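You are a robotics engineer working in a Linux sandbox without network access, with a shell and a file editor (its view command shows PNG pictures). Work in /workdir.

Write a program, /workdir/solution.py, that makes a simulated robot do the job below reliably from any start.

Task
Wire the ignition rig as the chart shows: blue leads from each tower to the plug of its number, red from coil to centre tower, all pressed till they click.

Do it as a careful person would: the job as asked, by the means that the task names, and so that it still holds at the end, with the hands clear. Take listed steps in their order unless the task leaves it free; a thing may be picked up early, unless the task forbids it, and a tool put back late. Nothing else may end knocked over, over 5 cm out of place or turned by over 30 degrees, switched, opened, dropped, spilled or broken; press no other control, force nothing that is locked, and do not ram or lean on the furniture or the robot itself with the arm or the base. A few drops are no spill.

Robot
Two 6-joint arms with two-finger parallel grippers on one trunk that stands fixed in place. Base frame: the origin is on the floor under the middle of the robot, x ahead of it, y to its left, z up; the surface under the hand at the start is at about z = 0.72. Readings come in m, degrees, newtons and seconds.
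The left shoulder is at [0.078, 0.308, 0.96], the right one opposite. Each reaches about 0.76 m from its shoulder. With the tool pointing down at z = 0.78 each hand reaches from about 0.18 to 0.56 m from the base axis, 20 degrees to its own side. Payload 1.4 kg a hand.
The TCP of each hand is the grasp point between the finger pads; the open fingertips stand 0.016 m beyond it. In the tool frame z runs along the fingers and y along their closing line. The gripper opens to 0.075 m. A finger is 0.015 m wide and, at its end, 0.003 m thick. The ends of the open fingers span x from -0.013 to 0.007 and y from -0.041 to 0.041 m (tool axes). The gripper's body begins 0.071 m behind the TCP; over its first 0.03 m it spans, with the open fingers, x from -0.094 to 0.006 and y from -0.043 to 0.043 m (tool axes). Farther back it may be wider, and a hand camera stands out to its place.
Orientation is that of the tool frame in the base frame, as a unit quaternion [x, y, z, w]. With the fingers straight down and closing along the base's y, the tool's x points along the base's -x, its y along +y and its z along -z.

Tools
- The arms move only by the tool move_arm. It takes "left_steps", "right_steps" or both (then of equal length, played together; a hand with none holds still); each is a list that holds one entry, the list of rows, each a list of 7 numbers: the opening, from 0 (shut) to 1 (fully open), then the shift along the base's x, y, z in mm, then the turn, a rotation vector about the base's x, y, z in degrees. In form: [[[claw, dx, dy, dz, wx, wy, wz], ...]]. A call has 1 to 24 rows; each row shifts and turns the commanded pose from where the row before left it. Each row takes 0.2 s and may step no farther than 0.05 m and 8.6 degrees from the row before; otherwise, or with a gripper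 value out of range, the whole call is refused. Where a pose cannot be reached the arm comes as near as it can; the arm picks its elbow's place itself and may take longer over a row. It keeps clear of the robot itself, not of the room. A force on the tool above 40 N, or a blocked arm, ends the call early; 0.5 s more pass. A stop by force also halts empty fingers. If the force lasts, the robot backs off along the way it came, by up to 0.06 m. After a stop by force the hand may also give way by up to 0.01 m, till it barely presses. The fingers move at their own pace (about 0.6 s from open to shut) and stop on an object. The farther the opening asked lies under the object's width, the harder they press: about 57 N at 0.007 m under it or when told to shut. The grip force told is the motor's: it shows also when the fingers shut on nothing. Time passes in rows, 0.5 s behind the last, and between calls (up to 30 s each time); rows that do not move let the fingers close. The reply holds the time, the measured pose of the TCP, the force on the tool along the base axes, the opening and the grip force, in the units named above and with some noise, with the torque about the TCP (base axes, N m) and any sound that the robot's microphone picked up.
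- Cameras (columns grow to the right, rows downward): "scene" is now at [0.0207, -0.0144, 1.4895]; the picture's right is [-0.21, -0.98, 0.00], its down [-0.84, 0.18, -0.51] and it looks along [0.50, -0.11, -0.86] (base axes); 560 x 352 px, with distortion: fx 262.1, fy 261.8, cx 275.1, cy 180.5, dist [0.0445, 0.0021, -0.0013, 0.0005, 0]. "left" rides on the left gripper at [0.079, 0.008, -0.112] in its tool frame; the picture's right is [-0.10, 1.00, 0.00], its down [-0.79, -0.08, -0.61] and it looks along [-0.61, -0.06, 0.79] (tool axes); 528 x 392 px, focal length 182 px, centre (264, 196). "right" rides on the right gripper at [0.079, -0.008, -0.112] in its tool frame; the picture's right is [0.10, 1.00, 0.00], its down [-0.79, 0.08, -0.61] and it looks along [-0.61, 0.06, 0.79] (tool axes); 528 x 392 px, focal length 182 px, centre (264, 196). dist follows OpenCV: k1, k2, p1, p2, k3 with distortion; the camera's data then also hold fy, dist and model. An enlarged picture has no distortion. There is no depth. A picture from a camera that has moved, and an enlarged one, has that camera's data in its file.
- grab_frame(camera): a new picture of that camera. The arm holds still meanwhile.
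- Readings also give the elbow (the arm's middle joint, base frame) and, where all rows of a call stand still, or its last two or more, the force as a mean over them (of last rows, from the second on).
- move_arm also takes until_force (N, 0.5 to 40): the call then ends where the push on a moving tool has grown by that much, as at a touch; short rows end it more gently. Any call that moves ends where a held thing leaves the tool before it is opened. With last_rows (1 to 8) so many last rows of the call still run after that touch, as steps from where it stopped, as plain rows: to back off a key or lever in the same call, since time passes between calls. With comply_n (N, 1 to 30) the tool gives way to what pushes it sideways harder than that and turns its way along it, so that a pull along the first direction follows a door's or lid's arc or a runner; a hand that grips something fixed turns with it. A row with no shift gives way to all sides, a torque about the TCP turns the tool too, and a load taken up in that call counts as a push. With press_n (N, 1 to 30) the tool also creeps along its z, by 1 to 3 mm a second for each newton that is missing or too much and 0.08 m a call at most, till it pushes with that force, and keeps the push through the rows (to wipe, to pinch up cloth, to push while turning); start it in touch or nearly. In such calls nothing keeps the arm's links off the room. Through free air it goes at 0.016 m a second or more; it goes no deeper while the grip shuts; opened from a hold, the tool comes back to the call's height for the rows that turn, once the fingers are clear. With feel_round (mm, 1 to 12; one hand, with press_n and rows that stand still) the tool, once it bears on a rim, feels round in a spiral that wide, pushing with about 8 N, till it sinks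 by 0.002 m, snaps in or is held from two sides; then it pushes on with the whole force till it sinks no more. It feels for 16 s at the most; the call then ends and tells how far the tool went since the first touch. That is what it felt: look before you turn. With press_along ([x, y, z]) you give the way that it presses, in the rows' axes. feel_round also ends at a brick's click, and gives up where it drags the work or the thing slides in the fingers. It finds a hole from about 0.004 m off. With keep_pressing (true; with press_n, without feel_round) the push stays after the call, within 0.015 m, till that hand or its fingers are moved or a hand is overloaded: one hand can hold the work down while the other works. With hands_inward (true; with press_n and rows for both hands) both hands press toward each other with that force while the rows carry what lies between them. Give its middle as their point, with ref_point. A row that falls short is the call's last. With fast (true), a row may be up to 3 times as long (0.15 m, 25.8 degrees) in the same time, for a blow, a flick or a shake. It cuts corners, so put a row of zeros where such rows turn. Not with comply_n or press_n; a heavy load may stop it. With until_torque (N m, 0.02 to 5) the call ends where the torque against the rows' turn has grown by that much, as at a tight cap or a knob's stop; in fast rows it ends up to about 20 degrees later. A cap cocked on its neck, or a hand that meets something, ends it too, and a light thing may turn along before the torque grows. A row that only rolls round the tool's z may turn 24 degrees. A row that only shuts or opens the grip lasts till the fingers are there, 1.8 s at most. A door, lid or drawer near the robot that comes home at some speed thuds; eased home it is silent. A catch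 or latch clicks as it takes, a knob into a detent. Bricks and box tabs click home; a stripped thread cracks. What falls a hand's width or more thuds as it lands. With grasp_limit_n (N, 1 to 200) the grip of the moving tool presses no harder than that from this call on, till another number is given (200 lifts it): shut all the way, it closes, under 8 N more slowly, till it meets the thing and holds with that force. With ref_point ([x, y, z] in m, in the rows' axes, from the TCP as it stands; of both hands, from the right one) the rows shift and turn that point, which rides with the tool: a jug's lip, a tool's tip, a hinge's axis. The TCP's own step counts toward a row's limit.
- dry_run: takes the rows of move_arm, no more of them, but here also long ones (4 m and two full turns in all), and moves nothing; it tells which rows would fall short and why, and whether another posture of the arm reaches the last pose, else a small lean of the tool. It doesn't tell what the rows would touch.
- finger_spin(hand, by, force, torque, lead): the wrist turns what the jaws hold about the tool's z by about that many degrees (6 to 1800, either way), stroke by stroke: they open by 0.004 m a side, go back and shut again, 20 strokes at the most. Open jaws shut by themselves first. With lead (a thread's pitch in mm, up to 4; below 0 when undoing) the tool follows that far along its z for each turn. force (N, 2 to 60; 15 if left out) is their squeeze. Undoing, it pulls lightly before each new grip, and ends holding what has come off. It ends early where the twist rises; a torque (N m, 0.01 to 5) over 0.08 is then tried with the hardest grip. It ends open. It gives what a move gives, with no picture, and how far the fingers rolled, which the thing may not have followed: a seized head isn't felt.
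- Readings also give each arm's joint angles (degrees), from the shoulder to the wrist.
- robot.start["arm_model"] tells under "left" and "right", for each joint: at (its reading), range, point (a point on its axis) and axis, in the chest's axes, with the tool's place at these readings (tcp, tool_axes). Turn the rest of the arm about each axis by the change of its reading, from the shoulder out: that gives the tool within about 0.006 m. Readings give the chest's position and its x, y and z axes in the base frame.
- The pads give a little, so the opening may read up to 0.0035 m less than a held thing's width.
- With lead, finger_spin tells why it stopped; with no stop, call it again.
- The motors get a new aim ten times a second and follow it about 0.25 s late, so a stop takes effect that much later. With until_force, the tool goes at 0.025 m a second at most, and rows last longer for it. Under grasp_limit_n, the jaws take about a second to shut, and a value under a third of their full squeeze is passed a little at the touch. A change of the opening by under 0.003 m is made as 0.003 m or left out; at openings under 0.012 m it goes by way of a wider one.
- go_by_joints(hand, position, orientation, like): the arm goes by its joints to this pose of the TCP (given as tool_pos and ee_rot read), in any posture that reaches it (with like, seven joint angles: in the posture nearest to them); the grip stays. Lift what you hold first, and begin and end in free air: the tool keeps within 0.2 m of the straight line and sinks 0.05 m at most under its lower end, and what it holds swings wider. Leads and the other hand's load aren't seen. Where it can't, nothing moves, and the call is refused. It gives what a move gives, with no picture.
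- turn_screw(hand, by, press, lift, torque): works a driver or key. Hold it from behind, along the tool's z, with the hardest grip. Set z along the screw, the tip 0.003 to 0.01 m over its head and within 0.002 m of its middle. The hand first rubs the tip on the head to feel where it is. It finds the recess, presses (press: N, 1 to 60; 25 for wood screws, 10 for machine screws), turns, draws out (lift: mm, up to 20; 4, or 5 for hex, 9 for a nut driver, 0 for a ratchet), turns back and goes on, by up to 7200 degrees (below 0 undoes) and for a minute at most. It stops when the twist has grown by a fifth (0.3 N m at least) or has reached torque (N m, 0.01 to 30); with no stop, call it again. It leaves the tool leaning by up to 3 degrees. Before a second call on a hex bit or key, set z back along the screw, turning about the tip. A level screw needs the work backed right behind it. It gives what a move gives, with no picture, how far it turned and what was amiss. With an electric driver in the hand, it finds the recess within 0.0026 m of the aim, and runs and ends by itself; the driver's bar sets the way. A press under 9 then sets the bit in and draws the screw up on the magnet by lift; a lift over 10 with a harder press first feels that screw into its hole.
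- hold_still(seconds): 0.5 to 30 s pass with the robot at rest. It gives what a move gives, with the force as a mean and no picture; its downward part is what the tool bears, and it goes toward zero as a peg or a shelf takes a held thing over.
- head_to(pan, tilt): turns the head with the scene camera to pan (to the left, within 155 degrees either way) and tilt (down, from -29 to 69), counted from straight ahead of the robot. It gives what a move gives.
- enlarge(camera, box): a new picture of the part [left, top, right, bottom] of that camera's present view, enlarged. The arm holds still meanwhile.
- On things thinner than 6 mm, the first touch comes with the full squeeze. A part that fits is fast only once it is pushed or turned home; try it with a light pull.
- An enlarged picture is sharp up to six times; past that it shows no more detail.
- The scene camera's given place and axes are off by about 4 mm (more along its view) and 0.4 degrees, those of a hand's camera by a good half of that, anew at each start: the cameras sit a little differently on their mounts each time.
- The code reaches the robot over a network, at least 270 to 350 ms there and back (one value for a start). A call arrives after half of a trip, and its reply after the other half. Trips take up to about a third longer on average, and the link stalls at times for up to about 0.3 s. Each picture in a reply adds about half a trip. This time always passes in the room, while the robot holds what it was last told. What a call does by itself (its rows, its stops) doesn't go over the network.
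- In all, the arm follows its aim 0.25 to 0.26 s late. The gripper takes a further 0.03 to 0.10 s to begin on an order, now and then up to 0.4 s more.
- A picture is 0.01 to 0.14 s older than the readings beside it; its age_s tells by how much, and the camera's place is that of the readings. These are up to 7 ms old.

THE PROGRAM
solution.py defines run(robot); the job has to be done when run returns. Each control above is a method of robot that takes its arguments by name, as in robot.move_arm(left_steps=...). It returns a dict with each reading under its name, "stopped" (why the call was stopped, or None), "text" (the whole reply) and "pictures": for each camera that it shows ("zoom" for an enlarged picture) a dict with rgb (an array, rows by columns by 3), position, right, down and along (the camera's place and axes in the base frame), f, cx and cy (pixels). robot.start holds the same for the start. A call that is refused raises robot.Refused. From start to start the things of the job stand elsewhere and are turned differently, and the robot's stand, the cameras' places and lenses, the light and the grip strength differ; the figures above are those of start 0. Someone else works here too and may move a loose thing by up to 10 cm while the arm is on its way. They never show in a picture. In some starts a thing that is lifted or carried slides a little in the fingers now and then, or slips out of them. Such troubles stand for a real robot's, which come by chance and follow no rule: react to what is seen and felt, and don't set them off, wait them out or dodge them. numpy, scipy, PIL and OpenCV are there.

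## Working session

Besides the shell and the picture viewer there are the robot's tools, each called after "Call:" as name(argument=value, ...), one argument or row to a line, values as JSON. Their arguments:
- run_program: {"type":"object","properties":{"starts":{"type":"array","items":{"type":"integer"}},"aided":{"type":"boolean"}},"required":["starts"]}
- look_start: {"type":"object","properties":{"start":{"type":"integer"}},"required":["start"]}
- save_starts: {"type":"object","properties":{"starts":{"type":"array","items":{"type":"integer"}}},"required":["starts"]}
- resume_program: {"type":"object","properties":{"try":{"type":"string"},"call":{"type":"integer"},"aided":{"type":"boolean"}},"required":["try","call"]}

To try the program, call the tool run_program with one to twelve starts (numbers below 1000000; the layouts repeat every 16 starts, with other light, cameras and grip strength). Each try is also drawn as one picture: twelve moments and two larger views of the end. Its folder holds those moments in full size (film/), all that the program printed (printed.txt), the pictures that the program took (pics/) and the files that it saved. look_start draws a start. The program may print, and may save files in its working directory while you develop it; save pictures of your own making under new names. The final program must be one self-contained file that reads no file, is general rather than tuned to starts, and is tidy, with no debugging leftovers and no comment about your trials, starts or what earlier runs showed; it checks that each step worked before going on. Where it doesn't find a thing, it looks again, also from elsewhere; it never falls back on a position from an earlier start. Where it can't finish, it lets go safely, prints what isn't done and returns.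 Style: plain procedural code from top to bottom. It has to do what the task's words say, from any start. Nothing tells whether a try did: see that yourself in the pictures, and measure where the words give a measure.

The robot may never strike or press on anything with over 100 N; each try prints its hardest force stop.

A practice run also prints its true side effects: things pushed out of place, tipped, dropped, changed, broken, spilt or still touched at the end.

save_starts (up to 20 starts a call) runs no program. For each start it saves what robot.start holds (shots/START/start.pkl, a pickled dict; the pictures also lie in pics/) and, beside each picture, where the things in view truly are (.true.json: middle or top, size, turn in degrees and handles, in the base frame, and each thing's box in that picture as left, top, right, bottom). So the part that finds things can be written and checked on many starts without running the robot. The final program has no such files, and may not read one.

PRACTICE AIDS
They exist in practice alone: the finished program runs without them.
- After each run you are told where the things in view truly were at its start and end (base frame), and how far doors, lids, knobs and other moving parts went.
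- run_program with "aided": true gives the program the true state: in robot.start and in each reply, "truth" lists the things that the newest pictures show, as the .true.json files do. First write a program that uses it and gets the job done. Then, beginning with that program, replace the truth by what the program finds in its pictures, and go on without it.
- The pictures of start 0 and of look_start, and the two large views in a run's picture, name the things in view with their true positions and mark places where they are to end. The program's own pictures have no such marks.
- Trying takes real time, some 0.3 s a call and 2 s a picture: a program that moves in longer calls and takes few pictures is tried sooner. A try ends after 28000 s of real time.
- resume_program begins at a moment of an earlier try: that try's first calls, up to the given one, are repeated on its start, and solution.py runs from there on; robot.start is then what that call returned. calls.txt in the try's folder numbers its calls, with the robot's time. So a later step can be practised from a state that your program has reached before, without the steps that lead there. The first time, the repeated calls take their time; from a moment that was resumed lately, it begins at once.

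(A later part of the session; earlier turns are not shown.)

```bash
cd /workdir; cat src/p5_trace.py src/p6_pick.py
```

```text
# ---------------------------------------------------------------- seeing cables

CABLE_RADIUS = 0.003
CABLE_LENGTH = 0.3
STEP = 0.006
BENDS = np.array([(0.0, 0.0)] + [(bend, 2 * np.pi * k / count) for bend, count in ((0.11, 6), (0.24, 9), (0.42, 11), (0.65, 12), (0.9, 14))
                                 for k in range(count)])


def find_chart():
    """Place the chart by the line along which its pale board meets the bench."""
    xs, ys = np.arange(0.17, 0.42, 0.002), np.arange(-0.32, 0.32, 0.004)
    ground = carry(rig_pose(), np.stack(np.broadcast_arrays(xs, ys[:, None], TABLE_Z), -1).reshape(-1, 3))
    view = look("scene", ground[::40], 0.01)
    r, g, b = np.moveaxis(sample(view.rgb.astype(np.float32), project(view, ground)).reshape(len(ys), -1, 3) + 1, -1, 0)
    warmth = r / b / np.median((r / b)[:, :25])
    pale = ((warmth > 1.15) & (warmth < 1.7) & (g > np.median(g[:, :25]))).astype(float)
    edge = ndimage.correlate1d(pale, np.r_[[-1.0] * 5, [0.5] * 10] / 5, 1, origin=-2)
    feet = np.c_[xs[edge.argmax(1)], ys][edge.max(1) > 0.75]
    best = feet[:0]
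    for yaw in np.arange(-0.4, 0.4, 0.01):
        ahead = feet @ [np.cos(yaw), np.sin(yaw)]
        for level in ahead[::6]:
            on_line = feet[np.abs(ahead - level) < 0.004]
            if len(on_line) > len(best):
                best = on_line
    if len(best) >= 35:
        slope, x = np.polyfit(best[:, 1], best[:, 0], 1)
        y = (best[0, 1] + best[-1, 1]) / 2
        S.chart = (x + slope * y, y, -np.arctan(slope), max(0.22, 0.44 - (best[-1, 1] - y)))


def ridge(view, colour):
    """Distance in pixels to the edge of the cable's colour, positive inside it; and where things may hide it."""
    mask = (colours(view)[colour] > 0.5).astype(np.uint8)
    within = cv2.distanceTransform(mask, cv2.DIST_L2, 5)
    distance = cv2.GaussianBlur(np.clip(within - cv2.distanceTransform(1 - mask, cv2.DIST_L2, 5), -60, 60), (0, 0), 0.6)
    widest = view.scale * (0.011 if colour == "blue" else 0.007)
    blob = cv2.distanceTransform((within < widest).astype(np.uint8), cv2.DIST_L2, 5) < widest + 2
    hidden = (colours(view)["dark"] > 1.3) | (colours(view)["red" if colour == "blue" else "blue"] > 0.5)
    return np.dstack([distance, blob | (hidden & (mask == 0))]).astype(np.float32)


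def cable_score(views, ridges, points):
    """How well the pictures agree that the points lie on the middle of a cable (at most 1)."""
    total = 0.0
    for view, image in zip(views, ridges):
        got = sample(image, project(view, points), np.nan)
        value = np.clip(got[..., 0] * depth(view, points) / view.f / CABLE_RADIUS + 0.15, -1.3, 1)
        total = total + np.nan_to_num(value * (1 - got[..., 1]) - 0.1 * got[..., 1], nan=-0.1)
    return total / len(views)


def crest_pixels(image, most):
    """Pixels on the middle of the cables in a picture."""
    distance = image[..., 0] * (1 - image[..., 1])
    pixels = np.argwhere((distance > 0.8) & (distance >= cv2.dilate(distance, np.ones((3, 3))) - 0.2))[:, ::-1]
    return pixels[::len(pixels) // most + 1]


def align_views(views):
    """Shift each picture's camera a little, so that all agree on the cables that the first one shows."""
    heights = TABLE_Z + CABLE_RADIUS + np.arange(0, 0.04, 0.0015)
    ridges = [np.maximum(ridge(view, "blue"), ridge(view, "red")) * np.float32([1, 0]) for view in views]
    points = np.stack([at_height(views[0], crest_pixels(ridges[0], 250), z) for z in heights], 1)
    if len(points) < 20:
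        return
    grid = np.array([(x, y, 0) for x in range(-7, 8) for y in range(-7, 8) if x * x + y * y < 55]) * 0.0013
    scores = [cable_score([view], [image], points - grid[:, None, None]).clip(-0.3) for view, image in zip(views[1:], ridges[1:])]
    chosen = np.zeros((len(scores),) + points.shape[:2])
    raised = 0.25 * np.minimum((heights - heights[0]) / 0.006, 1)
    shifts = {}
    for _ in range(3):
        for k in np.argsort([view.slack for view in views[1:]]):
            fit = (scores[k] + chosen.sum(0) - chosen[k] - raised).max(2).mean(1)
            shifts[k] = (fit - 0.012 * (norm(grid) / views[k + 1].slack) ** 2).argmax()
            chosen[k] = scores[k][shifts[k]]
    for k, index in shifts.items():
        views[k + 1].T = shifted(views[k + 1].T, grid[index])


def follow(views, ridges, start, directions):
    """Follow a cable from a point by a beam search. Gives the points of its middle line."""
    paths = np.tile(start, (len(directions), 1, 1))
    fan = heading(BENDS[:, 1]) * np.sin(BENDS[:, :1]) + np.cos(BENDS[:, :1]) * UP
    aloft = bench_distance(start[None])[0] > 0.04  # there no other cables mislead, so sharp hooks are believed
    bending = 1.3 * BENDS[:, 0] ** 2 / (1 + 2.0 * aloft * BENDS[:, 0] ** 2)
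    gains, best, line = np.zeros(len(paths)), 0.0, paths[0]
    for step in range(int(CABLE_LENGTH / STEP) + 1):
        ways = fan @ np.swapaxes(frame(directions, np.roll(directions, 1, 1) * [1, -2, 3] + 0.01, start)[:, :3, :3], 1, 2)
        ahead = paths[:, -1:] + STEP * ways
        gain = gains[:, None] + cable_score(views, ridges, ahead) - 0.25 - bending - 150 * np.maximum(TABLE_Z + 0.001 - ahead[..., 2], 0)
        order = np.argsort(-gain, None)[:900]
        ahead, ways, gain, parents = ahead.reshape(-1, 3)[order], ways.reshape(-1, 3)[order], gain.ravel()[order], order // len(BENDS)
        if step > 2:
            gain = gain - 250 * np.maximum(0.009 - norm(paths[parents, :-2] - ahead[:, None]).min(1), 0)
        order = np.argsort(-gain)
        cells = np.floor(ahead[order] / 0.0016) @ [1, 1e3, 1e6] + np.floor(ways[order] / 0.35) @ [1e9, 1e10, 1e11]
        kept = order[np.sort(np.unique(cells, return_index=True)[1])[:130]]
        paths, directions, gains = np.concatenate([paths[parents[kept]], ahead[kept, None]], 1), ways[kept], gain[kept]
        if gains[0] > best:
            best, line = gains[0], paths[0]
        if gains[0] < best - 2.0:
            break
    return line.copy()


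def explain(views, ridges, points, radius=CABLE_RADIUS + 0.001):
    """Mark the points of a traced cable in the pictures as something that may hide other cables."""
    for view, image in zip(views, ridges):
        known = np.zeros(image.shape[:2], np.uint8)
        for point in points:
            if depth(view, point) > 0.03:
                centre = tuple(int(16 * u) for u in project(view, point).clip(-999, 999))
                cv2.circle(known, centre, int(16 * radius * view.f / depth(view, point)), 1, -1, shift=4)
        image[..., 1] = np.maximum(image[..., 1], known * (image[..., 0] > -1))


def loose_pixels(view, colour, known):
    """The pixels on the middle of cables of a colour, other than the cables whose points are known."""
    image = ridge(view, colour)
    explain([view], [image], known, 0.009)
    return crest_pixels(image, 2000)


def trace_cables(views, colour, region):
    """The middle lines of the cables of one colour in a region."""
    ridges = [ridge(view, colour) for view in views]
    points = np.vstack([view.T[:3, 3] + rays(view, crest_pixels(image, 300))[:, None] * np.arange(0.12, 1.1, 0.002)[:, None]
                        for view, image in zip(views[:3], ridges)])
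    if not len(points):
        return []
    possible = region(points)
    score = np.full(possible.shape, -1.0)
    score[possible] = cable_score(views, ridges, points[possible])
    seeds = points[np.arange(len(points)), score.argmax(1)][score.max(1) > 0.4]
    seeds = seeds[bench_distance(seeds) > np.where(seeds[:, 2] > 0.75, 0.001, -0.003)]
    lines = []
    for _ in range(30):
        score = cable_score(views, ridges, seeds)
        if not len(seeds) or score.max() < 0.4:
            break
        support = np.exp(-(norm(seeds[:, None] - seeds) / 0.03) ** 2) @ (score > 0.4)
        seed = seeds[(score * np.minimum(support, 12)).argmax()]
        line = follow(views, ridges, seed, spread_directions(30))
        for _ in range(2):
            if len(line) > 4:
                line = follow(views, ridges, line[-1], unit(line[-3:-2] - line[-1]))
        seeds = seeds[norm(seeds - seed) > 0.008]
        if len(line) >= 6 and np.median(bench_distance(line)) > -0.002:
            line[1:-1] = (line[:-2] + 2 * line[1:-1] + line[2:]) / 4
            lines.append(line)
            explain(views, ridges, denser(line))
    return lines


def trace_from_boot(views, ridges, B):
    """The cable that leaves a boot's tail."""
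    return follow(views, ridges, carry(B, TAIL_END), SIGHTS[SIGHTS @ B[:3, 0] < -0.8])


def find_boots(views, colour, region):
    """The boots in a region, each with the cable that leaves it. The pictures are shifted to agree on them."""
    turns = (frame(spread_directions(130), np.array([0.3, 0.5, 0.8]), np.zeros(3))[:, None, :3, :3]
             @ turn(2, np.radians(np.arange(0, 360, 20)))).reshape(-1, 3, 3)
    ridges = [ridge(view, colour) for view in views]

    def fitted(start):
        B, shares, shifts = fit_boot(views, colour, start, np.array([0.003] * 3 + [0.2, 0.2, 0.3]))
        moved = [SimpleNamespace(**{**vars(view), "T": shifted(view.T, -shift)}) for view, shift in zip(views, shifts)]
        share = np.sort(shares)[-3:].mean()
        line = trace_from_boot(moved, ridges, B) if share > 0.35 else []
        return SimpleNamespace(pose=B, line=line, share=share, shifts=shifts * (shares > 0.4)[:, None], shares=shares,
                               spots=np.array([project(view, B[:3, 3]) / view.scale for view in moved]),
                               merit=share + 0.15 * min(len(line) / 10, 1))

    boots = []
    for pin in find_pins(views, colour, region)[:8]:
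        if any(norm(carry(boot.pose, PIN_MIDDLE) - pin) < 0.015 for boot in boots):
            continue
        fits = [fitted(start) for start in likely_boots(views, colour, pose(turns, pin - turns @ PIN_MIDDLE), 2)]
        boot = max(fits, key=lambda fit: fit.merit)
        if boot.share > 0.33 and boot.merit < 0.85:
            fits += [fitted(boot.pose @ pose(turn(2, roll), np.zeros(3))) for roll in np.radians([60, 120, 180, 240, 300])]
            boot = max(fits, key=lambda fit: fit.merit)
        say('   boot %.2f %d' % (boot.share, len(boot.line)))
        if boot.share > 0.45 and len(boot.line) > 5:
            boots = [other for other in boots if other.merit > boot.merit or not same_boot(boot, other)]
            if not any(same_boot(boot, other) for other in boots):
                boots.append(boot)
                for view, shift in zip(views, boot.shifts):
                    view.T = shifted(view.T, -shift / len(boots))
    return boots


def same_boot(a, b):
    """Whether two finds are one boot: they share a place, the cable that leaves them, or their outline in some picture."""
    apart = norm(a.pose[:3, 3] - b.pose[:3, 3])
    shared = np.median(norm(a.line[4:14, None] - denser(b.line[:24])).min(1))
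    alike = (norm(a.spots - b.spots) < 0.004) & (np.minimum(a.shares, b.shares) > 0.45)
    return apart < 0.012 or (apart < 0.04 and shared < 0.005) or alike.any()


def denser(line):
    at = np.arange(0, len(line) - 0.9, 0.25)
    return np.stack([np.interp(at, np.arange(len(line)), c) for c in line.T], -1)


def survey(hand, centre, half):
    """Pictures of a patch of the bench from the scene camera and from several places of a hand's camera."""
    corners = centre + np.array([[x, y, z] for x in (-1, 1) for y in (-1, 1) for z in (0, 1)]) * np.r_[half, 0.04]
    views = [look("scene", corners, 0.01)]
    register(views[0], 0.01, 6)
    S.claw[hand] = FULL_OPENING
    options = viewing_poses(hand, centre, 0.27, 0.36)
    eyes = unit((forward(hand, options) @ mount(hand))[:, :3, 3] - centre)
    visited = [unit(views[0].T[:3, 3] - centre)]
    for _ in range(7):
        if len(views) == 5 or not len(options):
            break
        novelty = np.min([norm(eyes - eye) for eye in visited], 0).clip(max=0.6)
        k = (novelty + 0.6 * eyes[:, 2] - 0.1 * norm(options - joints(hand))).argmax()
        visited.append(eyes[k])
        if travel({hand: options[k]}):
            views.append(look(hand, corners, 0.0))
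            register(views[-1], 0.035, 5)
    align_views(views)
    return views


# ---------------------------------------------------------------- picking a lead up by its cable

PICK_OPENING = 0.018
FINGERTIPS = np.array([[x, y * (PICK_OPENING / 2 + 0.001), 0.016] for x in (-0.007, 0.005) for y in (-1, 1)])


def backed(T, distance):
    """The tool's pose drawn back along its fingers."""
    return shifted(T, -np.asarray(distance)[..., None] * T[..., :3, 2])


def holds_cable(hand):
    return 0.0025 < opening(hand) < 0.0075


def pinch_poses(line):
    """Ways to pinch a cable, as tool poses, their places on the line and their costs."""
    k, sign, tilt, lean = (a.ravel() for a in np.meshgrid(
        np.arange(2, len(line) - 2), (1, -1), np.radians([-20, 0, 15, 30, 42]), np.radians([-36, -18, 0, 18, 36])))
    along = unit(line[k + 2] - line[k - 2])
    T = frame(-UP, sign[:, None] * along, line[k]) @ pose(turn(0, lean) @ turn(1, -tilt), np.zeros(3))
    T = T @ pose(np.eye(3), [0.001, 0, -0.007])
    sunk = np.maximum(-0.0035 - bench_distance(carry(T, FINGERTIPS)).min(-1), 0) / -T[:, 2, 2]
    from_end = STEP * np.minimum(k, len(line) - 1 - k)
    beside = bench_distance(carry(backed(T, sunk), FINGERTIPS * [1, 1.1, 1]) + 0.008 * UP).min(-1)
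    off_place = np.abs(from_end - 0.04) if S.tangles % 3 == 2 else np.maximum(0.11 - from_end, 0)  # a hook that is lifted first sheds its load
    cost = (0.6 * tilt ** 2 + 2.2 * lean ** 2 + 3 * along[:, 2] ** 2 + 60 * sunk + 450 * np.minimum(off_place, 0.11) ** 2
            + 500 * np.maximum(0.004 - beside, 0) + 2 * (beside < 0))
    good = (sunk < 0.0085) & (np.abs(along[:, 2]) < 0.75)
    return backed(T, sunk)[good], k[good], cost[good]


def best_pinch(line, others, region):
    """The cheapest way to pinch a cable within a region without meeting the others: its cost, the hand and the pose."""
    T, k, cost = pinch_poses(line)
    cost = cost + 99 * (~region(line[k]) | (norm(line[k, None] - S.strands) < 0.009).any(1))
    ends = np.vstack([boot_places(other) for other in [line] + others])
    cost = cost + 60 * np.maximum(0.04 - norm(line[k, None] - ends).min(1), 0)
    points = np.vstack([line] + others)
    local = carry(inverse(T), points)
    near = box_distance(np.abs(local[..., 0] + 0.002) - 0.008, np.abs(local[..., 1]) - PICK_OPENING / 2 - 0.003, local[..., 2] - 0.016)
    near[:, :len(line)][np.abs(np.arange(len(line)) - k[:, None]) < 8] = 1
    cost = cost + 250 * np.maximum(0.012 - near.min(1), 0)
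    cost = cost + 1.5 * sum(norm(line[k] - place) < 0.025 for place in S.missed)
    best = (np.inf, None, None)
    for hand in SIDE:
        q, above = joints_for(hand, T), joints_for(hand, backed(T, 0.055))
        room = np.minimum(np.minimum(joint_room(hand, q), joint_room(hand, above)), q[:, 2] - 0.4)
        index = np.flatnonzero(room > 0.05)
        total = cost[index] + 2 * np.maximum(0.25 - room[index], 0)
        index, total = index[np.argsort(total)[:400]], np.sort(total)[:400]
        if len(index):
            gaps = room_gaps(hand, q[index], PICK_OPENING)
            body, fingers = gaps[:, 2 * len(FINGER_BALLS):].min(1), gaps[:, :2 * len(FINGER_BALLS)].min(1)
            shanks = gaps[:, :2 * len(FINGER_BALLS)][:, np.tile(FINGER_BALLS[:, 2] < 0, 2)].min(1)
            total = (total + 60 * np.maximum(0.025 - body, 0) + 400 * np.maximum(0.005 - shanks, 0)
                     + 99 * ((body < 0.008) | (fingers < -0.006)))
            total = total + 40 * np.maximum(0.015 - strand_gap(hand, q[index], PICK_OPENING), 0)
            if total.min() < best[0]:
                best = (total.min(), hand, T[index[total.argmin()]])
    return best


def boot_places(line):
    """About where the boots lie that a traced cable ends in."""
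    return np.array([line[end] + 0.02 * unit(line[end] - line[near]) for end, near in ((0, 2), (-1, -3))])


def covers(other, line):
    """From 0 to 1, how surely another cable lies across a lead; one under it, which its pins may rake up, counts less."""
    apart, to_boots = denser(other)[:, None] - line, denser(other)[:, None] - boot_places(line)
    crossing = norm(apart[..., :2]) < 0.005
    return max(0.2 + 0.8 * (apart[crossing][:, 2].max() > 0.003) if crossing.any() else 0,
               0.7 * ((norm(to_boots[..., :2]) < 0.022) & (to_boots[..., 2] > 0.002)).any())


def on_rig(points):
    """From 0 to 1, how likely it is that plugged cables will come to lie over the points."""
    x, y, _ = np.moveaxis(to_rig(points), -1, 0)
    return np.clip(1 - box_distance(np.abs(x - 0.02) - 0.14, np.abs(y) - 0.14, -1.0) / 0.04, 0, 1)


def is_plugged(line):
    tails = [carry(B, TAIL_END) for B in S.plugged.values()]
    if any(norm(line - tail).min() < 0.015 for tail in tails):
        return True
    return len(S.strands) > 0 and np.mean(cKDTree(S.strands).query(line)[0] < 0.006) > 0.5


def lift_by_cable(hand, T, lines, colour):
    """Pinch the cable at the tool's pose T, after a close look at where it lies now, and lift it."""
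    S.claw[hand] = PICK_OPENING
    if not travel({hand: joints_for(hand, backed(T, 0.055))}):
        return False
    glide({hand: backed(T, 0.035)})
    settle(hand, backed(T, 0.035), tolerance=0.002)
    points = np.vstack(lines)
    points = points[norm(points - T[:3, 3]) < 0.04]
    view = look(hand, points, 0.02)
    steps = np.arange(-0.01, 0.0101, 0.001)
    shifts = (steps[:, None, None] * T[:3, 1] + steps[::2, None] * T[:3, 0]).reshape(-1, 3)
    score = cable_score([view], [ridge(view, colour)], points + shifts[:, None]).clip(-0.2).mean(1)
    k = (score - 2000 * dot(shifts, shifts)).argmax()
    if score[k] < 0.3:
        return False
    T = shifted(T, shifts[k] * [1, 1, 0])
    settle(hand, backed(T, 0.02), tolerance=0.0015)
    glide({hand: T}, 0.04, until_force=20)
    set_grip(hand, 0.0)
    if holds_cable(hand):
        glide({hand: shifted(T, 0.03 * UP)}, 0.04)
    if holds_cable(hand):
        return True
    S.missed.append(T[:3, 3])
    set_grip(hand, PICK_OPENING)
    glide({hand: backed(T, 0.055)})
    return False


def pick_options(found, colour, region):
    """The ways to pick a loose lead of a colour, or one of the other colour that lies on such a lead."""
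    lines = [(kind, line) for kind in found for line in found[kind]]
    loose = np.array([len(line) > (10 if kind == "blue" else 22) and not is_plugged(line) for kind, line in lines])
    wanted = loose & [kind == colour for kind, _ in lines]
    cover = np.array([[other is not line and covers(other, line) for _, other in lines] for _, line in lines], float)
    urge = loose * [0.5 * on_rig(line).max() + 1.3 * on_rig(line).mean() + 3 * (norm(line[:, None, :2] - S.in_the_way[:, :2]) < 0.045).any()
                    for _, line in lines]
    options = []
    for k, (kind, line) in enumerate(lines):
        frees = wanted & (cover[:, k] > 0.5)
        if wanted[k] or (loose[k] and len(line) > 30 and (frees.any() or urge[k] > 0.9)):
            cost, hand, T = best_pinch(line, [other for _, other in lines if other is not line], region)
            cost += (4.5 * cover[k].sum() + 12 * max(0.27 - STEP * len(line), 0) - 2.5 * max(urge[k], (urge * frees).max())
                     + (kind != colour) * (2 + 1.5 * S.moved_aside) + 1.5 * S.tangles * S.random.random())
            if cost < 50:
                options.append(SimpleNamespace(cost=cost, hand=hand, pose=T, colour=kind, line=line))
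    return options


def pick_from(centre, half, colour):
    """Pick the lead that is easiest to get from a patch of the bench. Gives the pick, or None."""
    looker = min(SIDE, key=lambda hand: norm(centre[:2] - [0.06, 0.3 * SIDE[hand]]))
    views = survey(looker, centre, half)

    def in_patch(points):
        return (np.abs(points[..., :2] - centre[:2]) < half + 0.03).all(-1) & (points[..., 2] > TABLE_Z) & (points[..., 2] < 0.9)

    found = {kind: trace_cables(views, kind, in_patch) for kind in ("blue", "red")}
    options = pick_options(found, colour, in_patch) if found[colour] else []
    keep('pick', views, found, options)
    say('options', [(o.colour[0], round(o.cost, 1)) for o in options])
    if not options:
        return None
    pick = min(options, key=lambda option: option.cost)
    S.loose = S.loose[cKDTree(pick.line[:, :2]).query(S.loose[:, :2])[0] > 0.012]
    rest(OTHER[pick.hand])
    return pick if lift_by_cable(pick.hand, pick.pose, found[pick.colour], pick.colour) else None
```

```bash
cd /workdir; cat src/p7_plan.py src/p9_tail.py src/p9_swing.py
```

```text
# ---------------------------------------------------------------- planning how the boots go in
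# A grip is the tool's pose in the frame of the boot whose tail it holds.

GRIP_POINT = np.array([-0.0165, 0.0, -0.0045])
RELEASE_OPENING = 0.02
STIFFNESS = np.array([300.0, 300.0, 300.0, 11.0, 10.0, 9.0])  # of the joints, N m per radian
HEADINGS = np.radians(np.arange(-180, 180, 10))
LEANS, TILTS = (a.ravel() for a in np.meshgrid(np.radians(np.r_[-160:-60:20, -60:61:10, 80:181:20]), np.radians([-15, 0, 10, 20, 30])))
REGRIP_COST = 4.0
PAD = pose(np.eye(3), [-0.001, 0.0, 0.006])  # where the tail lies between the fingers
GRIPS = (pose(turn(0, LEANS) @ turn(1, -TILTS), GRIP_POINT - np.outer(0.003 * np.abs(TILTS) + 0.0017 * np.abs(np.sin(LEANS)), [1, 0, 0]))
         @ inverse(PAD))


def seated(name, angle):
    """Pose of a boot that is home in a socket, with its tail heading that way."""
    return frame(-UP, -heading(np.asarray(angle, float)), socket_place(name) + BARREL_BASE * UP)


def yielding(hand, q, point):
    """How far the joints must be aimed beyond q for each newton that a point of the tool is to push along x, y and z."""
    T = forward(hand, q[..., None, :] + 1e-4 * np.eye(7, 6))
    places = dot(T[..., :3, :3], point[..., None, None, :]) + T[..., :3, 3]
    return (places[..., :6, :] - places[..., 6:, :]) / 1e-4 / STIFFNESS[:, None]


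def pressing_costs(hand, T, point, width):
    """How awkward it is for a hand to press down with a point of its tool at the poses T."""
    q, point = joints_for(hand, T), np.broadcast_to(point, T.shape[:-2] + (3,))
    room = np.minimum(joint_room(hand, q), joint_room(hand, joints_for(hand, shifted(T, 0.04 * UP))))
    room = np.minimum(np.minimum(room, joint_room(hand, q - 25 * yielding(hand, q, point)[..., 2]) + 0.05), np.nan_to_num(q[..., 2]) - 0.38)
    good, cost = room > 0.06, np.full(room.shape, 99.0)
    if good.any():
        gaps = room_gaps(hand, q[good], width)
        body, fingers = gaps[:, 2 * len(FINGER_BALLS):].min(1), gaps[:, :2 * len(FINGER_BALLS)].min(1)
        strut = unit(point[good] + TCP_FROM_WRIST + [0, 0, 0.04])
        cost[good] = (12 * np.maximum(0.3 - room[good], 0) ** 2 + 12 * np.maximum(1.05 - q[good][:, 2], 0) ** 2
                      + 2.5 * (1 + dot(T[good][:, 2, :3], strut))
                      + 100 * np.maximum(0.025 - body, 0) + 250 * np.maximum(0.004 - fingers, 0)
                      + 99 * ((body < 0.006) | (fingers < -0.002))
                      + 25 * np.maximum(0.008 - strand_gap(hand, q[good], width), 0))
    return cost


def seating_costs(hand, name, grips):
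    """For each grip and heading of the tail, how awkward it is for the hand to put a boot into a socket."""
    boots = seated(name, HEADINGS)
    slant = np.arccos(unit(PIN_TIP - (grips @ mount(hand))[:, :3, 3])[:, 2:])  # seen from straight above, the boot hides its pin
    return (pressing_costs(hand, boots @ grips[:, None], carry(inverse(grips), PIN_TIP)[:, None], RELEASE_OPENING)
            + 80 * np.maximum(0.6 - slant, 0) ** 2 + 15 * np.maximum(slant - 0.95, 0) ** 2)


def tail_costs(name):
    """For each heading, how near the tail of a boot in a socket comes to the things about it."""
    gap = bench_distance(carry(seated(name, HEADINGS), TAIL_END - np.outer([0, 0.009, 0.018, 0.027], [1, 0, 0]))).min(1)
    return 120 * np.maximum(0.014 - gap, 0) + 30 * (gap < 0.008)


def loop_shapes(names):
    """For each pair of tail headings, the curve that a lead's cable would roughly take, seen from above."""
    ways = heading(HEADINGS)[:, :2]
    a, b = (socket_place(name)[:2] - TAIL_END[0] * ways for name in names)
    t = np.linspace(0, 1, 25)[:, None]
    chord = (1 - t) ** 2 * (1 + 2 * t) * a[:, None, None] + t ** 2 * (3 - 2 * t) * b[:, None]
    bulge = t * (1 - t) ** 2 * ways[:, None, None] + t ** 2 * (1 - t) * ways[:, None]
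    size = np.full(chord.shape[:2] + (1, 1), 0.3)
    for _ in range(8):
        length = norm(np.diff(chord + size * bulge, axis=2)).sum(2)
        size = np.clip(size + 1.5 * (0.87 * CABLE_LENGTH - length)[..., None, None], 0.05, 1.2)
    return chord + size * bulge


def loop_costs(names):
    """For each pair of tail headings, how sharply the cable bends and how near it comes to free sockets and loose leads."""
    curves = loop_shapes(names)
    steps = np.diff(curves, axis=2)
    bends = np.arccos(np.clip(dot(unit(steps[:, :, 1:]), unit(steps[:, :, :-1])), -1, 1))
    cost = 0.004 * np.minimum(bends ** 2 / np.maximum(norm(steps[:, :, 1:]), 0.008), 150).sum(2)
    cost = cost + tail_costs(names[0])[:, None] + tail_costs(names[1])
    for name in SOCKETS:
        if name not in S.plugged:
            part = {names[0]: slice(8, None), names[1]: slice(-8)}.get(name, slice(None))
            nearest = norm(curves[:, :, part] - socket_place(name)[:2]).min(2)
            cost = cost + 2.0 * np.exp(-(nearest / 0.028) ** 2)
    loose = S.loose[np.abs(to_rig(S.loose)[:, 1]) > 0.16, :2]
    return cost + 0.2 * np.exp(-(cKDTree(loose).query(curves)[0] / 0.02) ** 2).sum(2).clip(max=5)


def weigh_loops(plan):
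    """Note what each course of the cable costs, with the loose leads lying as they do now."""
    leftward = socket_place(plan.names[1])[1] - socket_place(plan.names[0])[1]
    loop = loop_costs(plan.names)
    plan.loop = np.array([loop + 10 * max(leftward, 0), loop.T + 10 * max(-leftward, 0)])


def make_plan(names, colour):
    """Costs of all the ways to put in one lead, for both ways to share its sockets out between the hands."""
    plan = SimpleNamespace(names=names, colour=colour, shares=[dict(zip(SIDE, pair)) for pair in (names, names[::-1])])
    plan.clearings = plan.given_up = plan.regrips = plan.covered = 0
    plan.seating = {hand: np.array([seating_costs(hand, share[hand], GRIPS) for share in plan.shares]) for hand in SIDE}
    plan.failed = {name: np.zeros(len(HEADINGS)) for name in names}
    weigh_loops(plan)
    return plan


def off_heading(angle):
    """How far each of the headings is from an angle."""
    return np.abs((HEADINGS - angle + np.pi) % (2 * np.pi) - np.pi)


def tail_heading(B):
    return np.arctan2(-B[1, 0], -B[0, 0])


def hand_costs(plan, hand):
    """For each share and heading of the tail, the cost of a hand's part: with the grip that it has, and with a new one."""
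    costs = np.full((2, 2, len(HEADINGS)), 99.0)
    for k, share in enumerate(plan.shares):
        name = share[hand]
        if name in S.plugged:
            costs[0, k] *= (off_heading(tail_heading(S.plugged[name])) > 0.09) | (hand in S.held)
            continue
        if hand in S.held:
            costs[0, k] = plan.failed[name] + seating_costs(hand, name, inverse(S.held[hand])[None])[0]
        again = (REGRIP_COST + 1.5 * plan.regrips) * (hand in S.held)
        costs[1, k] = 0.5 * plan.failed[name] + plan.seating[hand][k].min(0) + again
    return costs


def heading_costs(plan):
    """Cost for each share and each pair of tail headings (left, right)."""
    return plan.loop + hand_costs(plan, "left").min(0)[:, :, None] + hand_costs(plan, "right").min(0)[:, None]


def best_seating(plan):
    """The cheapest way to go on: its cost, and for each hand the socket, the tail's heading and whether it must grip anew."""
    cost = heading_costs(plan)
    k, *ways = index = np.unravel_index(cost.argmin(), cost.shape)
    return SimpleNamespace(cost=cost.min(), index=index, sockets=plan.shares[k], angles=dict(zip(SIDE, HEADINGS[ways])),
                           anew=[hand for hand, way in zip(SIDE, ways) if hand in S.held and hand_costs(plan, hand)[:, k, way].argmin()])


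def grip_costs(plan, hand, most=REGRIP_COST):
    """For each of the grips that a hand may take, how much more than the best one it costs to go on with."""
    own = hand_costs(plan, hand)
    others = heading_costs(plan).min(2 if hand == "left" else 1) - own.min(0) + own[1] - plan.seating[hand].min(1)
    cost = (plan.seating[hand] + others[:, None]).min((0, 2)).reshape(len(set(TILTS)), -1)
    cost = np.minimum(cost - cost.min(), most)
    cost = (0.5 * cost + 0.5 * ndimage.uniform_filter(cost, 3, mode="nearest")).ravel() + 2 * (TILTS - 0.2) ** 2
    cost = cost + 0.7 * np.maximum(np.abs(LEANS) - 1.3, 0)
    return cost - cost.min()


# ---------------------------------------------------------------- turning or drawing out a boot that is in its socket

SWIVELS = np.radians([-80, -60, -40, 40, 60, 80])
COVERING = 0.0115


def arc_costs(costs, start, change):
    """For each grip, the highest of the costs on the way from a heading of the tail through a change of it."""
    return costs[:, off_heading(start + change / 2) < abs(change) / 2 + 0.09].max(1)


def go_to_tail(hands, name, B, change):
    """Bring one of the hands near the tail of a boot that is in a socket. Gives that hand and its grip, or None."""
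    costs = {}
    for hand in hands:
        costs[hand] = arc_costs(seating_costs(hand, name, GRIPS), tail_heading(B), change) + S.random.uniform(0, 0.7, len(GRIPS))
        for distance in (0.0, 0.04) if OTHER[hand] in S.held else ():
            q = np.nan_to_num(joints_for(hand, backed(B @ GRIPS, distance)))
            costs[hand] += 80 * np.maximum(0.035 - arms_gap(hand, q, RELEASE_OPENING, joints(OTHER[hand]), 0.01), 0)
    hand = min(hands, key=lambda hand: costs[hand].min())
    grip, S.claw[hand] = GRIPS[costs[hand].argmin()], RELEASE_OPENING
    if OTHER[hand] not in S.held:
        rest(OTHER[hand])
    return (hand, grip) if costs[hand].min() < 50 and travel({hand: joints_for(hand, backed(B @ grip, 0.04))}) else None


def take_tail(hands, name, B, change=0.0):
    """Grip a boot that is in a socket by its tail, which may have swung round. Gives the hand that holds it, or None."""
    colour = colour_at(name)
    for attempt in range(3):
        hand, grip = go_to_tail(hands, name, B, change) or (None, None)
        if hand is None:
            continue
        views = boot_views(hand, B, 0.025)
        seen = likely_boots(views, colour, B @ pose(turn(2, HEADINGS), np.zeros(3)), 1)[0]
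        swung, B = norm(rotvec(seen[:3, :3] @ B[:3, :3].T)), seen
        keep('hand', views, B); say('   swung %.0f' % np.degrees(swung))
        if swung > 0.4 and attempt < 2:
            continue
        for distance in (0.025, 0.012, 0.0):
            spread = np.array([0.003, 0.003, 0.002, 0.02, 0.02, 0.15])
            B, shares, _ = fit_boot(boot_views(hand, B, 0.018), colour, B, spread, spread)
            say('   seated', shares.round(2))
            glide({hand: backed(B @ grip, distance)}, 0.04)
            settle(hand, backed(B @ grip, distance), tolerance=0.0015)
        set_grip(hand, 0.0)
        say('closed', opening(hand))
        if holds_boot(hand):
            S.held[hand] = inverse(tool(hand)) @ B
            return hand
        let_go(hand, RELEASE_OPENING)
    return None


def draw_out(hands, name, B):
    """Take a boot out of a socket. Gives whether it came."""
    for _ in range(2):
        hand, pops = take_tail(hands, name, B), S.pops
        if hand and pull_out(hand, name):
            S.pops = max(pops, S.pops - 1)
            measure_grip(hand, colour_at(name), 0.002)
            return True
        if hand:
            let_go(hand, RELEASE_OPENING)
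    return False


def unplug(name):
    """Take a seated boot out again."""
    B = S.plugged.pop(name)
    if not draw_out(list(SIDE), name, B):
        S.plugged[name] = B


def passing(line, place):
    """How narrowly a cable passes over a place; where it lies lower or much higher, it counts as farther off."""
    apart = denser(line) - place
    height = apart[:, 2]
    return (norm(apart[:, :2]) + np.maximum(np.maximum(0.15 * height, -2 * height), height - 0.025)).min()


def choose_swivel(lines, covered):
    """Which boot to turn, and by what angle, so that its cable comes off the covered sockets. Gives None where none will do."""
    free = [socket_place(name) for name in SOCKETS if name not in S.plugged]
    best = (1.5, None)
    for name, line in lines.items():
        if min(passing(line, socket_place(other)) for other in covered) > COVERING:
            continue
        B, arm = S.plugged.pop(name), line - socket_place(name)
        tail = tail_costs(name)
        costs = np.vstack([seating_costs(hand, name, GRIPS) for hand in SIDE]) + tail - tail[off_heading(tail_heading(B)).argmin()]
        S.plugged[name] = B
        along = np.maximum(1 - STEP * np.arange(len(line))[:, None] / CABLE_LENGTH, 0) ** 2
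        nearness = [sum(np.exp(-(passing(line + along * (arm @ turn(2, -change) - arm), place) / 0.02) ** 2) for place in free)
                    for change in np.r_[0, SWIVELS]]
        for change, near in zip(SWIVELS, nearness[1:]):
            cost = (4 * (near - nearness[0]) + 0.2 * arc_costs(costs, tail_heading(B), change).min() + 0.3 * abs(change)
                    + S.random.uniform(0, 0.5))
            say('   swivel?', name, np.degrees(change).round(), 'near %.2f -> %.2f cost %.1f' % (nearness[0], near, cost))
            best = min(best, (cost, (name, change)), key=lambda option: option[0])
    return best[1]


def swivel(name, change):
    """Turn a seated boot in its socket."""
    B = S.plugged.pop(name)
    hand = take_tail(list(SIDE), name, B, change)
    if hand:
        now = tool(hand) @ S.held[hand]
        turns = turn(2, change * eased(int(abs(change) / 0.05)))
        path = as_read(hand, joints_for(hand, pose(turns @ now[:3, :3], now[:3, 3] - 0.001 * UP) @ inverse(S.held[hand])))
        path = path[np.cumsum(np.isnan(path).any((1, 2))) == 0]
        say('   before', F(hand).round(), S.last[hand + '_torque'])
        stopped = len(path) and play({hand: path}, until_torque=0.8)
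        B = seated(name, tail_heading(tool(hand) @ S.held[hand]))
        say('SWIVEL', name, hand, np.degrees([tail_heading(now), change, tail_heading(B)]).round(), stopped, F(hand).round(), S.last[hand + '_torque'], opening(hand))
        let_go(hand, RELEASE_OPENING)
    S.plugged[name] = B


# ---------------------------------------------------------------- changing an awkward grip
# The free hand pinches the boot's pin and turns the boot about its tail between the other hand's opened fingers.

PINCHES = np.array([pose(turn(2, around) @ turn(1, -np.pi / 2 - along) @ turn(2, flip), [0, 0, 0.0235]) @ pose(np.eye(3), [0.002, 0, -0.01])
                    for around in np.radians(np.arange(-75, 76, 25)) for along in np.radians([-15, 10, 35, 60]) for flip in (0, np.pi)])


def turning_grip(hand, new, fraction):
    """The grip some way from the present one to a new one, a little deeper and farther from the barrel."""
    old = S.held[hand][:3, :3].T
    R = rotation(np.asarray(fraction)[..., None] * rotvec(new[..., :3, :3] @ old.T)) @ old
    return pose(R, GRIP_POINT - [0.0035, 0, 0]) @ pose(np.eye(3), 0.007 * UP) @ inverse(PAD)


def posture_costs(hand, T):
    """Joint angles for the tool's poses, and what it costs that they are near their ends."""
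    q = joints_for(hand, T)
    room = np.minimum(joint_room(hand, q), np.nan_to_num(q[..., 2]) - 0.35)
    return np.nan_to_num(q), 30 * np.maximum(0.25 - room, 0) ** 2 + 99 * (room < 0.07)


def meeting_costs(hand, T, pinching, cable):
    """How near the arms come to their end stops, each other, the bench and a cable, and how they hide the boot between them."""
    poses, q, cost, gaps = {hand: T, OTHER[hand]: pinching}, {}, 0, []
    for arm in SIDE:
        q[arm], awkward = posture_costs(arm, poses[arm])
        body = body_balls(arm, q[arm])
        gaps += [room_gaps(arm, q[arm], PINCH_OPENING).min(1) - 0.01, strand_gap(arm, q[arm], PINCH_OPENING), sight_gap(*cable, *body)]
        sight = sight_gap((poses[OTHER[arm]] @ mount(OTHER[arm]))[:, :3, 3], T[:, :3, 3], *body)
        cost = cost + awkward + 100 * np.clip(0.015 - sight, 0, 0.02)
    gap = np.min(gaps + [arms_gap("left", q["left"], PINCH_OPENING, q["right"], PINCH_OPENING, 0.009)], 0)
    return cost + 200 * np.maximum(0.018 - gap, 0) + 99 * (gap < 0.006)


def turning_places(hand, anchor):
    """Random poses of a hand that leave the cable of its boot nearly straight, the two ends of that cable, and the costs."""
    count = 20000
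    if anchor is None:
        near, cost = holding_places(hand, count, 0.0, [0.05, 0.07, 0.02])
        far, cost = near - 0.2 * UP, cost + 10 * off_table(near) + 12 * np.maximum(1.22 - near[:, 2], 0)
    else:
        far, span = np.tile(carry(anchor, TAIL_END - [0.03, 0, 0]), (count, 1)), S.random.uniform(0.14, 0.195, (count, 1))
        near = far + span * unit(UP + S.random.normal(0, 0.6, (count, 3)))
        cost = 20 * (0.195 - span[:, 0]) + 30 * np.maximum(0.93 - near[:, 2], 0)
    axis = unit(unit(near - far) + S.random.normal(0, 0.7, (count, 3)))
    B = frame(np.cross(axis, S.random.normal(size=(count, 3))), axis, near) @ pose(np.eye(3), [0.03, 0, 0] - TAIL_END)
    T = B @ inverse(S.held[hand])
    q, awkward = posture_costs(hand, T)
    cost = cost + awkward + 1.5 * (1 - dot(axis, unit(near - far))) + 0.2 * norm(q - joints(hand))
    index = np.argsort(cost + S.random.uniform(0, 1.5, count))[:1500]
    return T[index], np.array([near[index], far[index]]), cost[index]


def choose_turn(hand, anchor, grip_cost):
    """The cheapest way to change a grip: its cost, where the hand holds the boot, the pinch and the new grip."""
    helper, pinches = OTHER[hand], S.held[hand] @ PINCHES
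    T, cable, cost = turning_places(hand, anchor)
    cost = cost[:, None] + 0.5 * posture_costs(helper, backed(T[:, None] @ pinches, STAND_OFF))[1]
    t, p = cheapest(cost + posture_costs(helper, T[:, None] @ pinches)[1], 3000, 4.0)
    cost, start = cost[t, p], meeting_costs(hand, T[t], T[t] @ pinches[p], cable[:, t])
    k, = cheapest(cost + start, 400, 2.0)
    T, cable, p, cost = T[t[k]], cable[:, t[k]], p[k], cost[k]
    start = np.maximum(start[k], meeting_costs(hand, T, backed(T @ pinches[p], STAND_OFF), cable))
    grip_cost = grip_cost + 0.3 * norm(rotvec(GRIPS[:, :3, :3] @ S.held[hand][:3, :3]))
    awkward = posture_costs(helper, T[:, None] @ inverse(GRIPS) @ PINCHES[p, None])[1]
    k, g = cheapest((cost + start)[:, None] + grip_cost + awkward, 1200, 4.0)
    on_the_way = [meeting_costs(hand, T[k], T[k] @ inverse(turning_grip(hand, GRIPS[g], fraction)) @ PINCHES[p[k]], cable[:, k])
                  for fraction in (0.25, 0.5, 0.75, 1.0)]
    cost = cost[k] + grip_cost[g] + np.max([start[k]] + on_the_way, 0)
    i = cost.argmin()
    return SimpleNamespace(cost=cost[i], pose=T[k[i]], pinch=PINCHES[p[k[i]]], index=g[i], cable=cable[:, k[i]])


def regrip(hand, plan, anchor):
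    """Change a hand's grip on its boot with the help of the free hand; anchor is the lead's other boot if that is plugged."""
    helper, turning = OTHER[hand], choose_turn(hand, anchor, grip_costs(plan, hand, 2 * REGRIP_COST))
    say('regrip', hand, anchor is not None, 'cost %.1f' % turning.cost, np.degrees(rotvec(S.held[hand][:3, :3].T)).round(), np.degrees([LEANS[turning.index], TILTS[turning.index]]).round(), turning.pinch[:3, 2].round(1))
    needs = hanging(hand) if anchor is None else carrying(plan)
    if turning.cost > 50 or not travel({hand: joints_for(hand, turning.pose)}, 0.12, needs) or strained():
        return
    S.claw[helper], B = PINCH_OPENING, tool(hand) @ S.held[hand]
    if not travel({helper: joints_for(helper, backed(B @ turning.pinch, STAND_OFF))}, 0.15,
                  lambda q: [sight_gap(*turning.cable, *arm_balls(helper, q[helper], PINCH_OPENING)) - 0.06]):
        return
    B = close_in(helper, plan.colour, B, turning.pinch, 0.004)
    for _ in range(2):
        if B is not None and opening(helper) > 0.008:  # the fingertips have met the barrel
            set_grip(helper, PINCH_OPENING)
            glide({helper: shifted(backed(tool(helper), 0.002), 0.002 * B[:3, 2])}, 0.04)
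            set_grip(helper, 0.0)
            say('closed', opening(helper))
    if B is not None and 0.003 < opening(helper) < 0.008:
        pinch, grips = inverse(B) @ tool(helper), turning_grip(hand, GRIPS[turning.index], np.r_[0, eased(22)])
        path = as_read(helper, joints_for(helper, B @ inverse(S.held.pop(hand)) @ inverse(grips) @ pinch))
        set_grip(hand, PINCH_OPENING)
        stopped = play({helper: path[np.cumsum(np.isnan(path).any((1, 2))) == 0]}) if not np.isnan(path[0]).any() else "out of reach"
        say('   turned', stopped, opening(helper), F(helper).round())
        B = tool(helper) @ inverse(pinch)
        grip = GRIPS[norm(rotvec(inverse(B @ GRIPS)[:, :3, :3] @ tool(hand)[:3, :3])).argmin()]
        B = shut_on_tail(hand, plan.colour, B, grip) if opening(helper) > 0.003 else None
        if B is not None and not holds_boot(hand):
            let_go(hand, TAKE_OPENING, 0.04)
            B = close_in(hand, plan.colour, tool(helper) @ inverse(pinch), grip, 0.005)
        if B is None or not holds_boot(hand):
            let_go(hand, TAKE_OPENING, STAND_OFF)
            rest(hand)
            put_down(helper, anchor)
            return
        S.held[hand] = inverse(tool(hand)) @ B
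    let_go(helper, PINCH_OPENING, STAND_OFF)
    travel({helper: S.rest[helper]}, extra=lambda q: [sight_gap(*turning.cable, *arm_balls(helper, q[helper], PINCH_OPENING)) - 0.06])
    measure_grip(hand, plan.colour, 0.003)
    say('regripped', np.degrees(rotvec(S.held[hand][:3, :3].T)).round(), opening(hand))


def put_down(hand, anchor):
    """Let go of a lead that is plugged at its other end, or else lay it on the table."""
    if anchor is None:
        lay_down(hand)
    else:
        let_go(hand, TAKE_OPENING, STAND_OFF)
        rest(hand)
```

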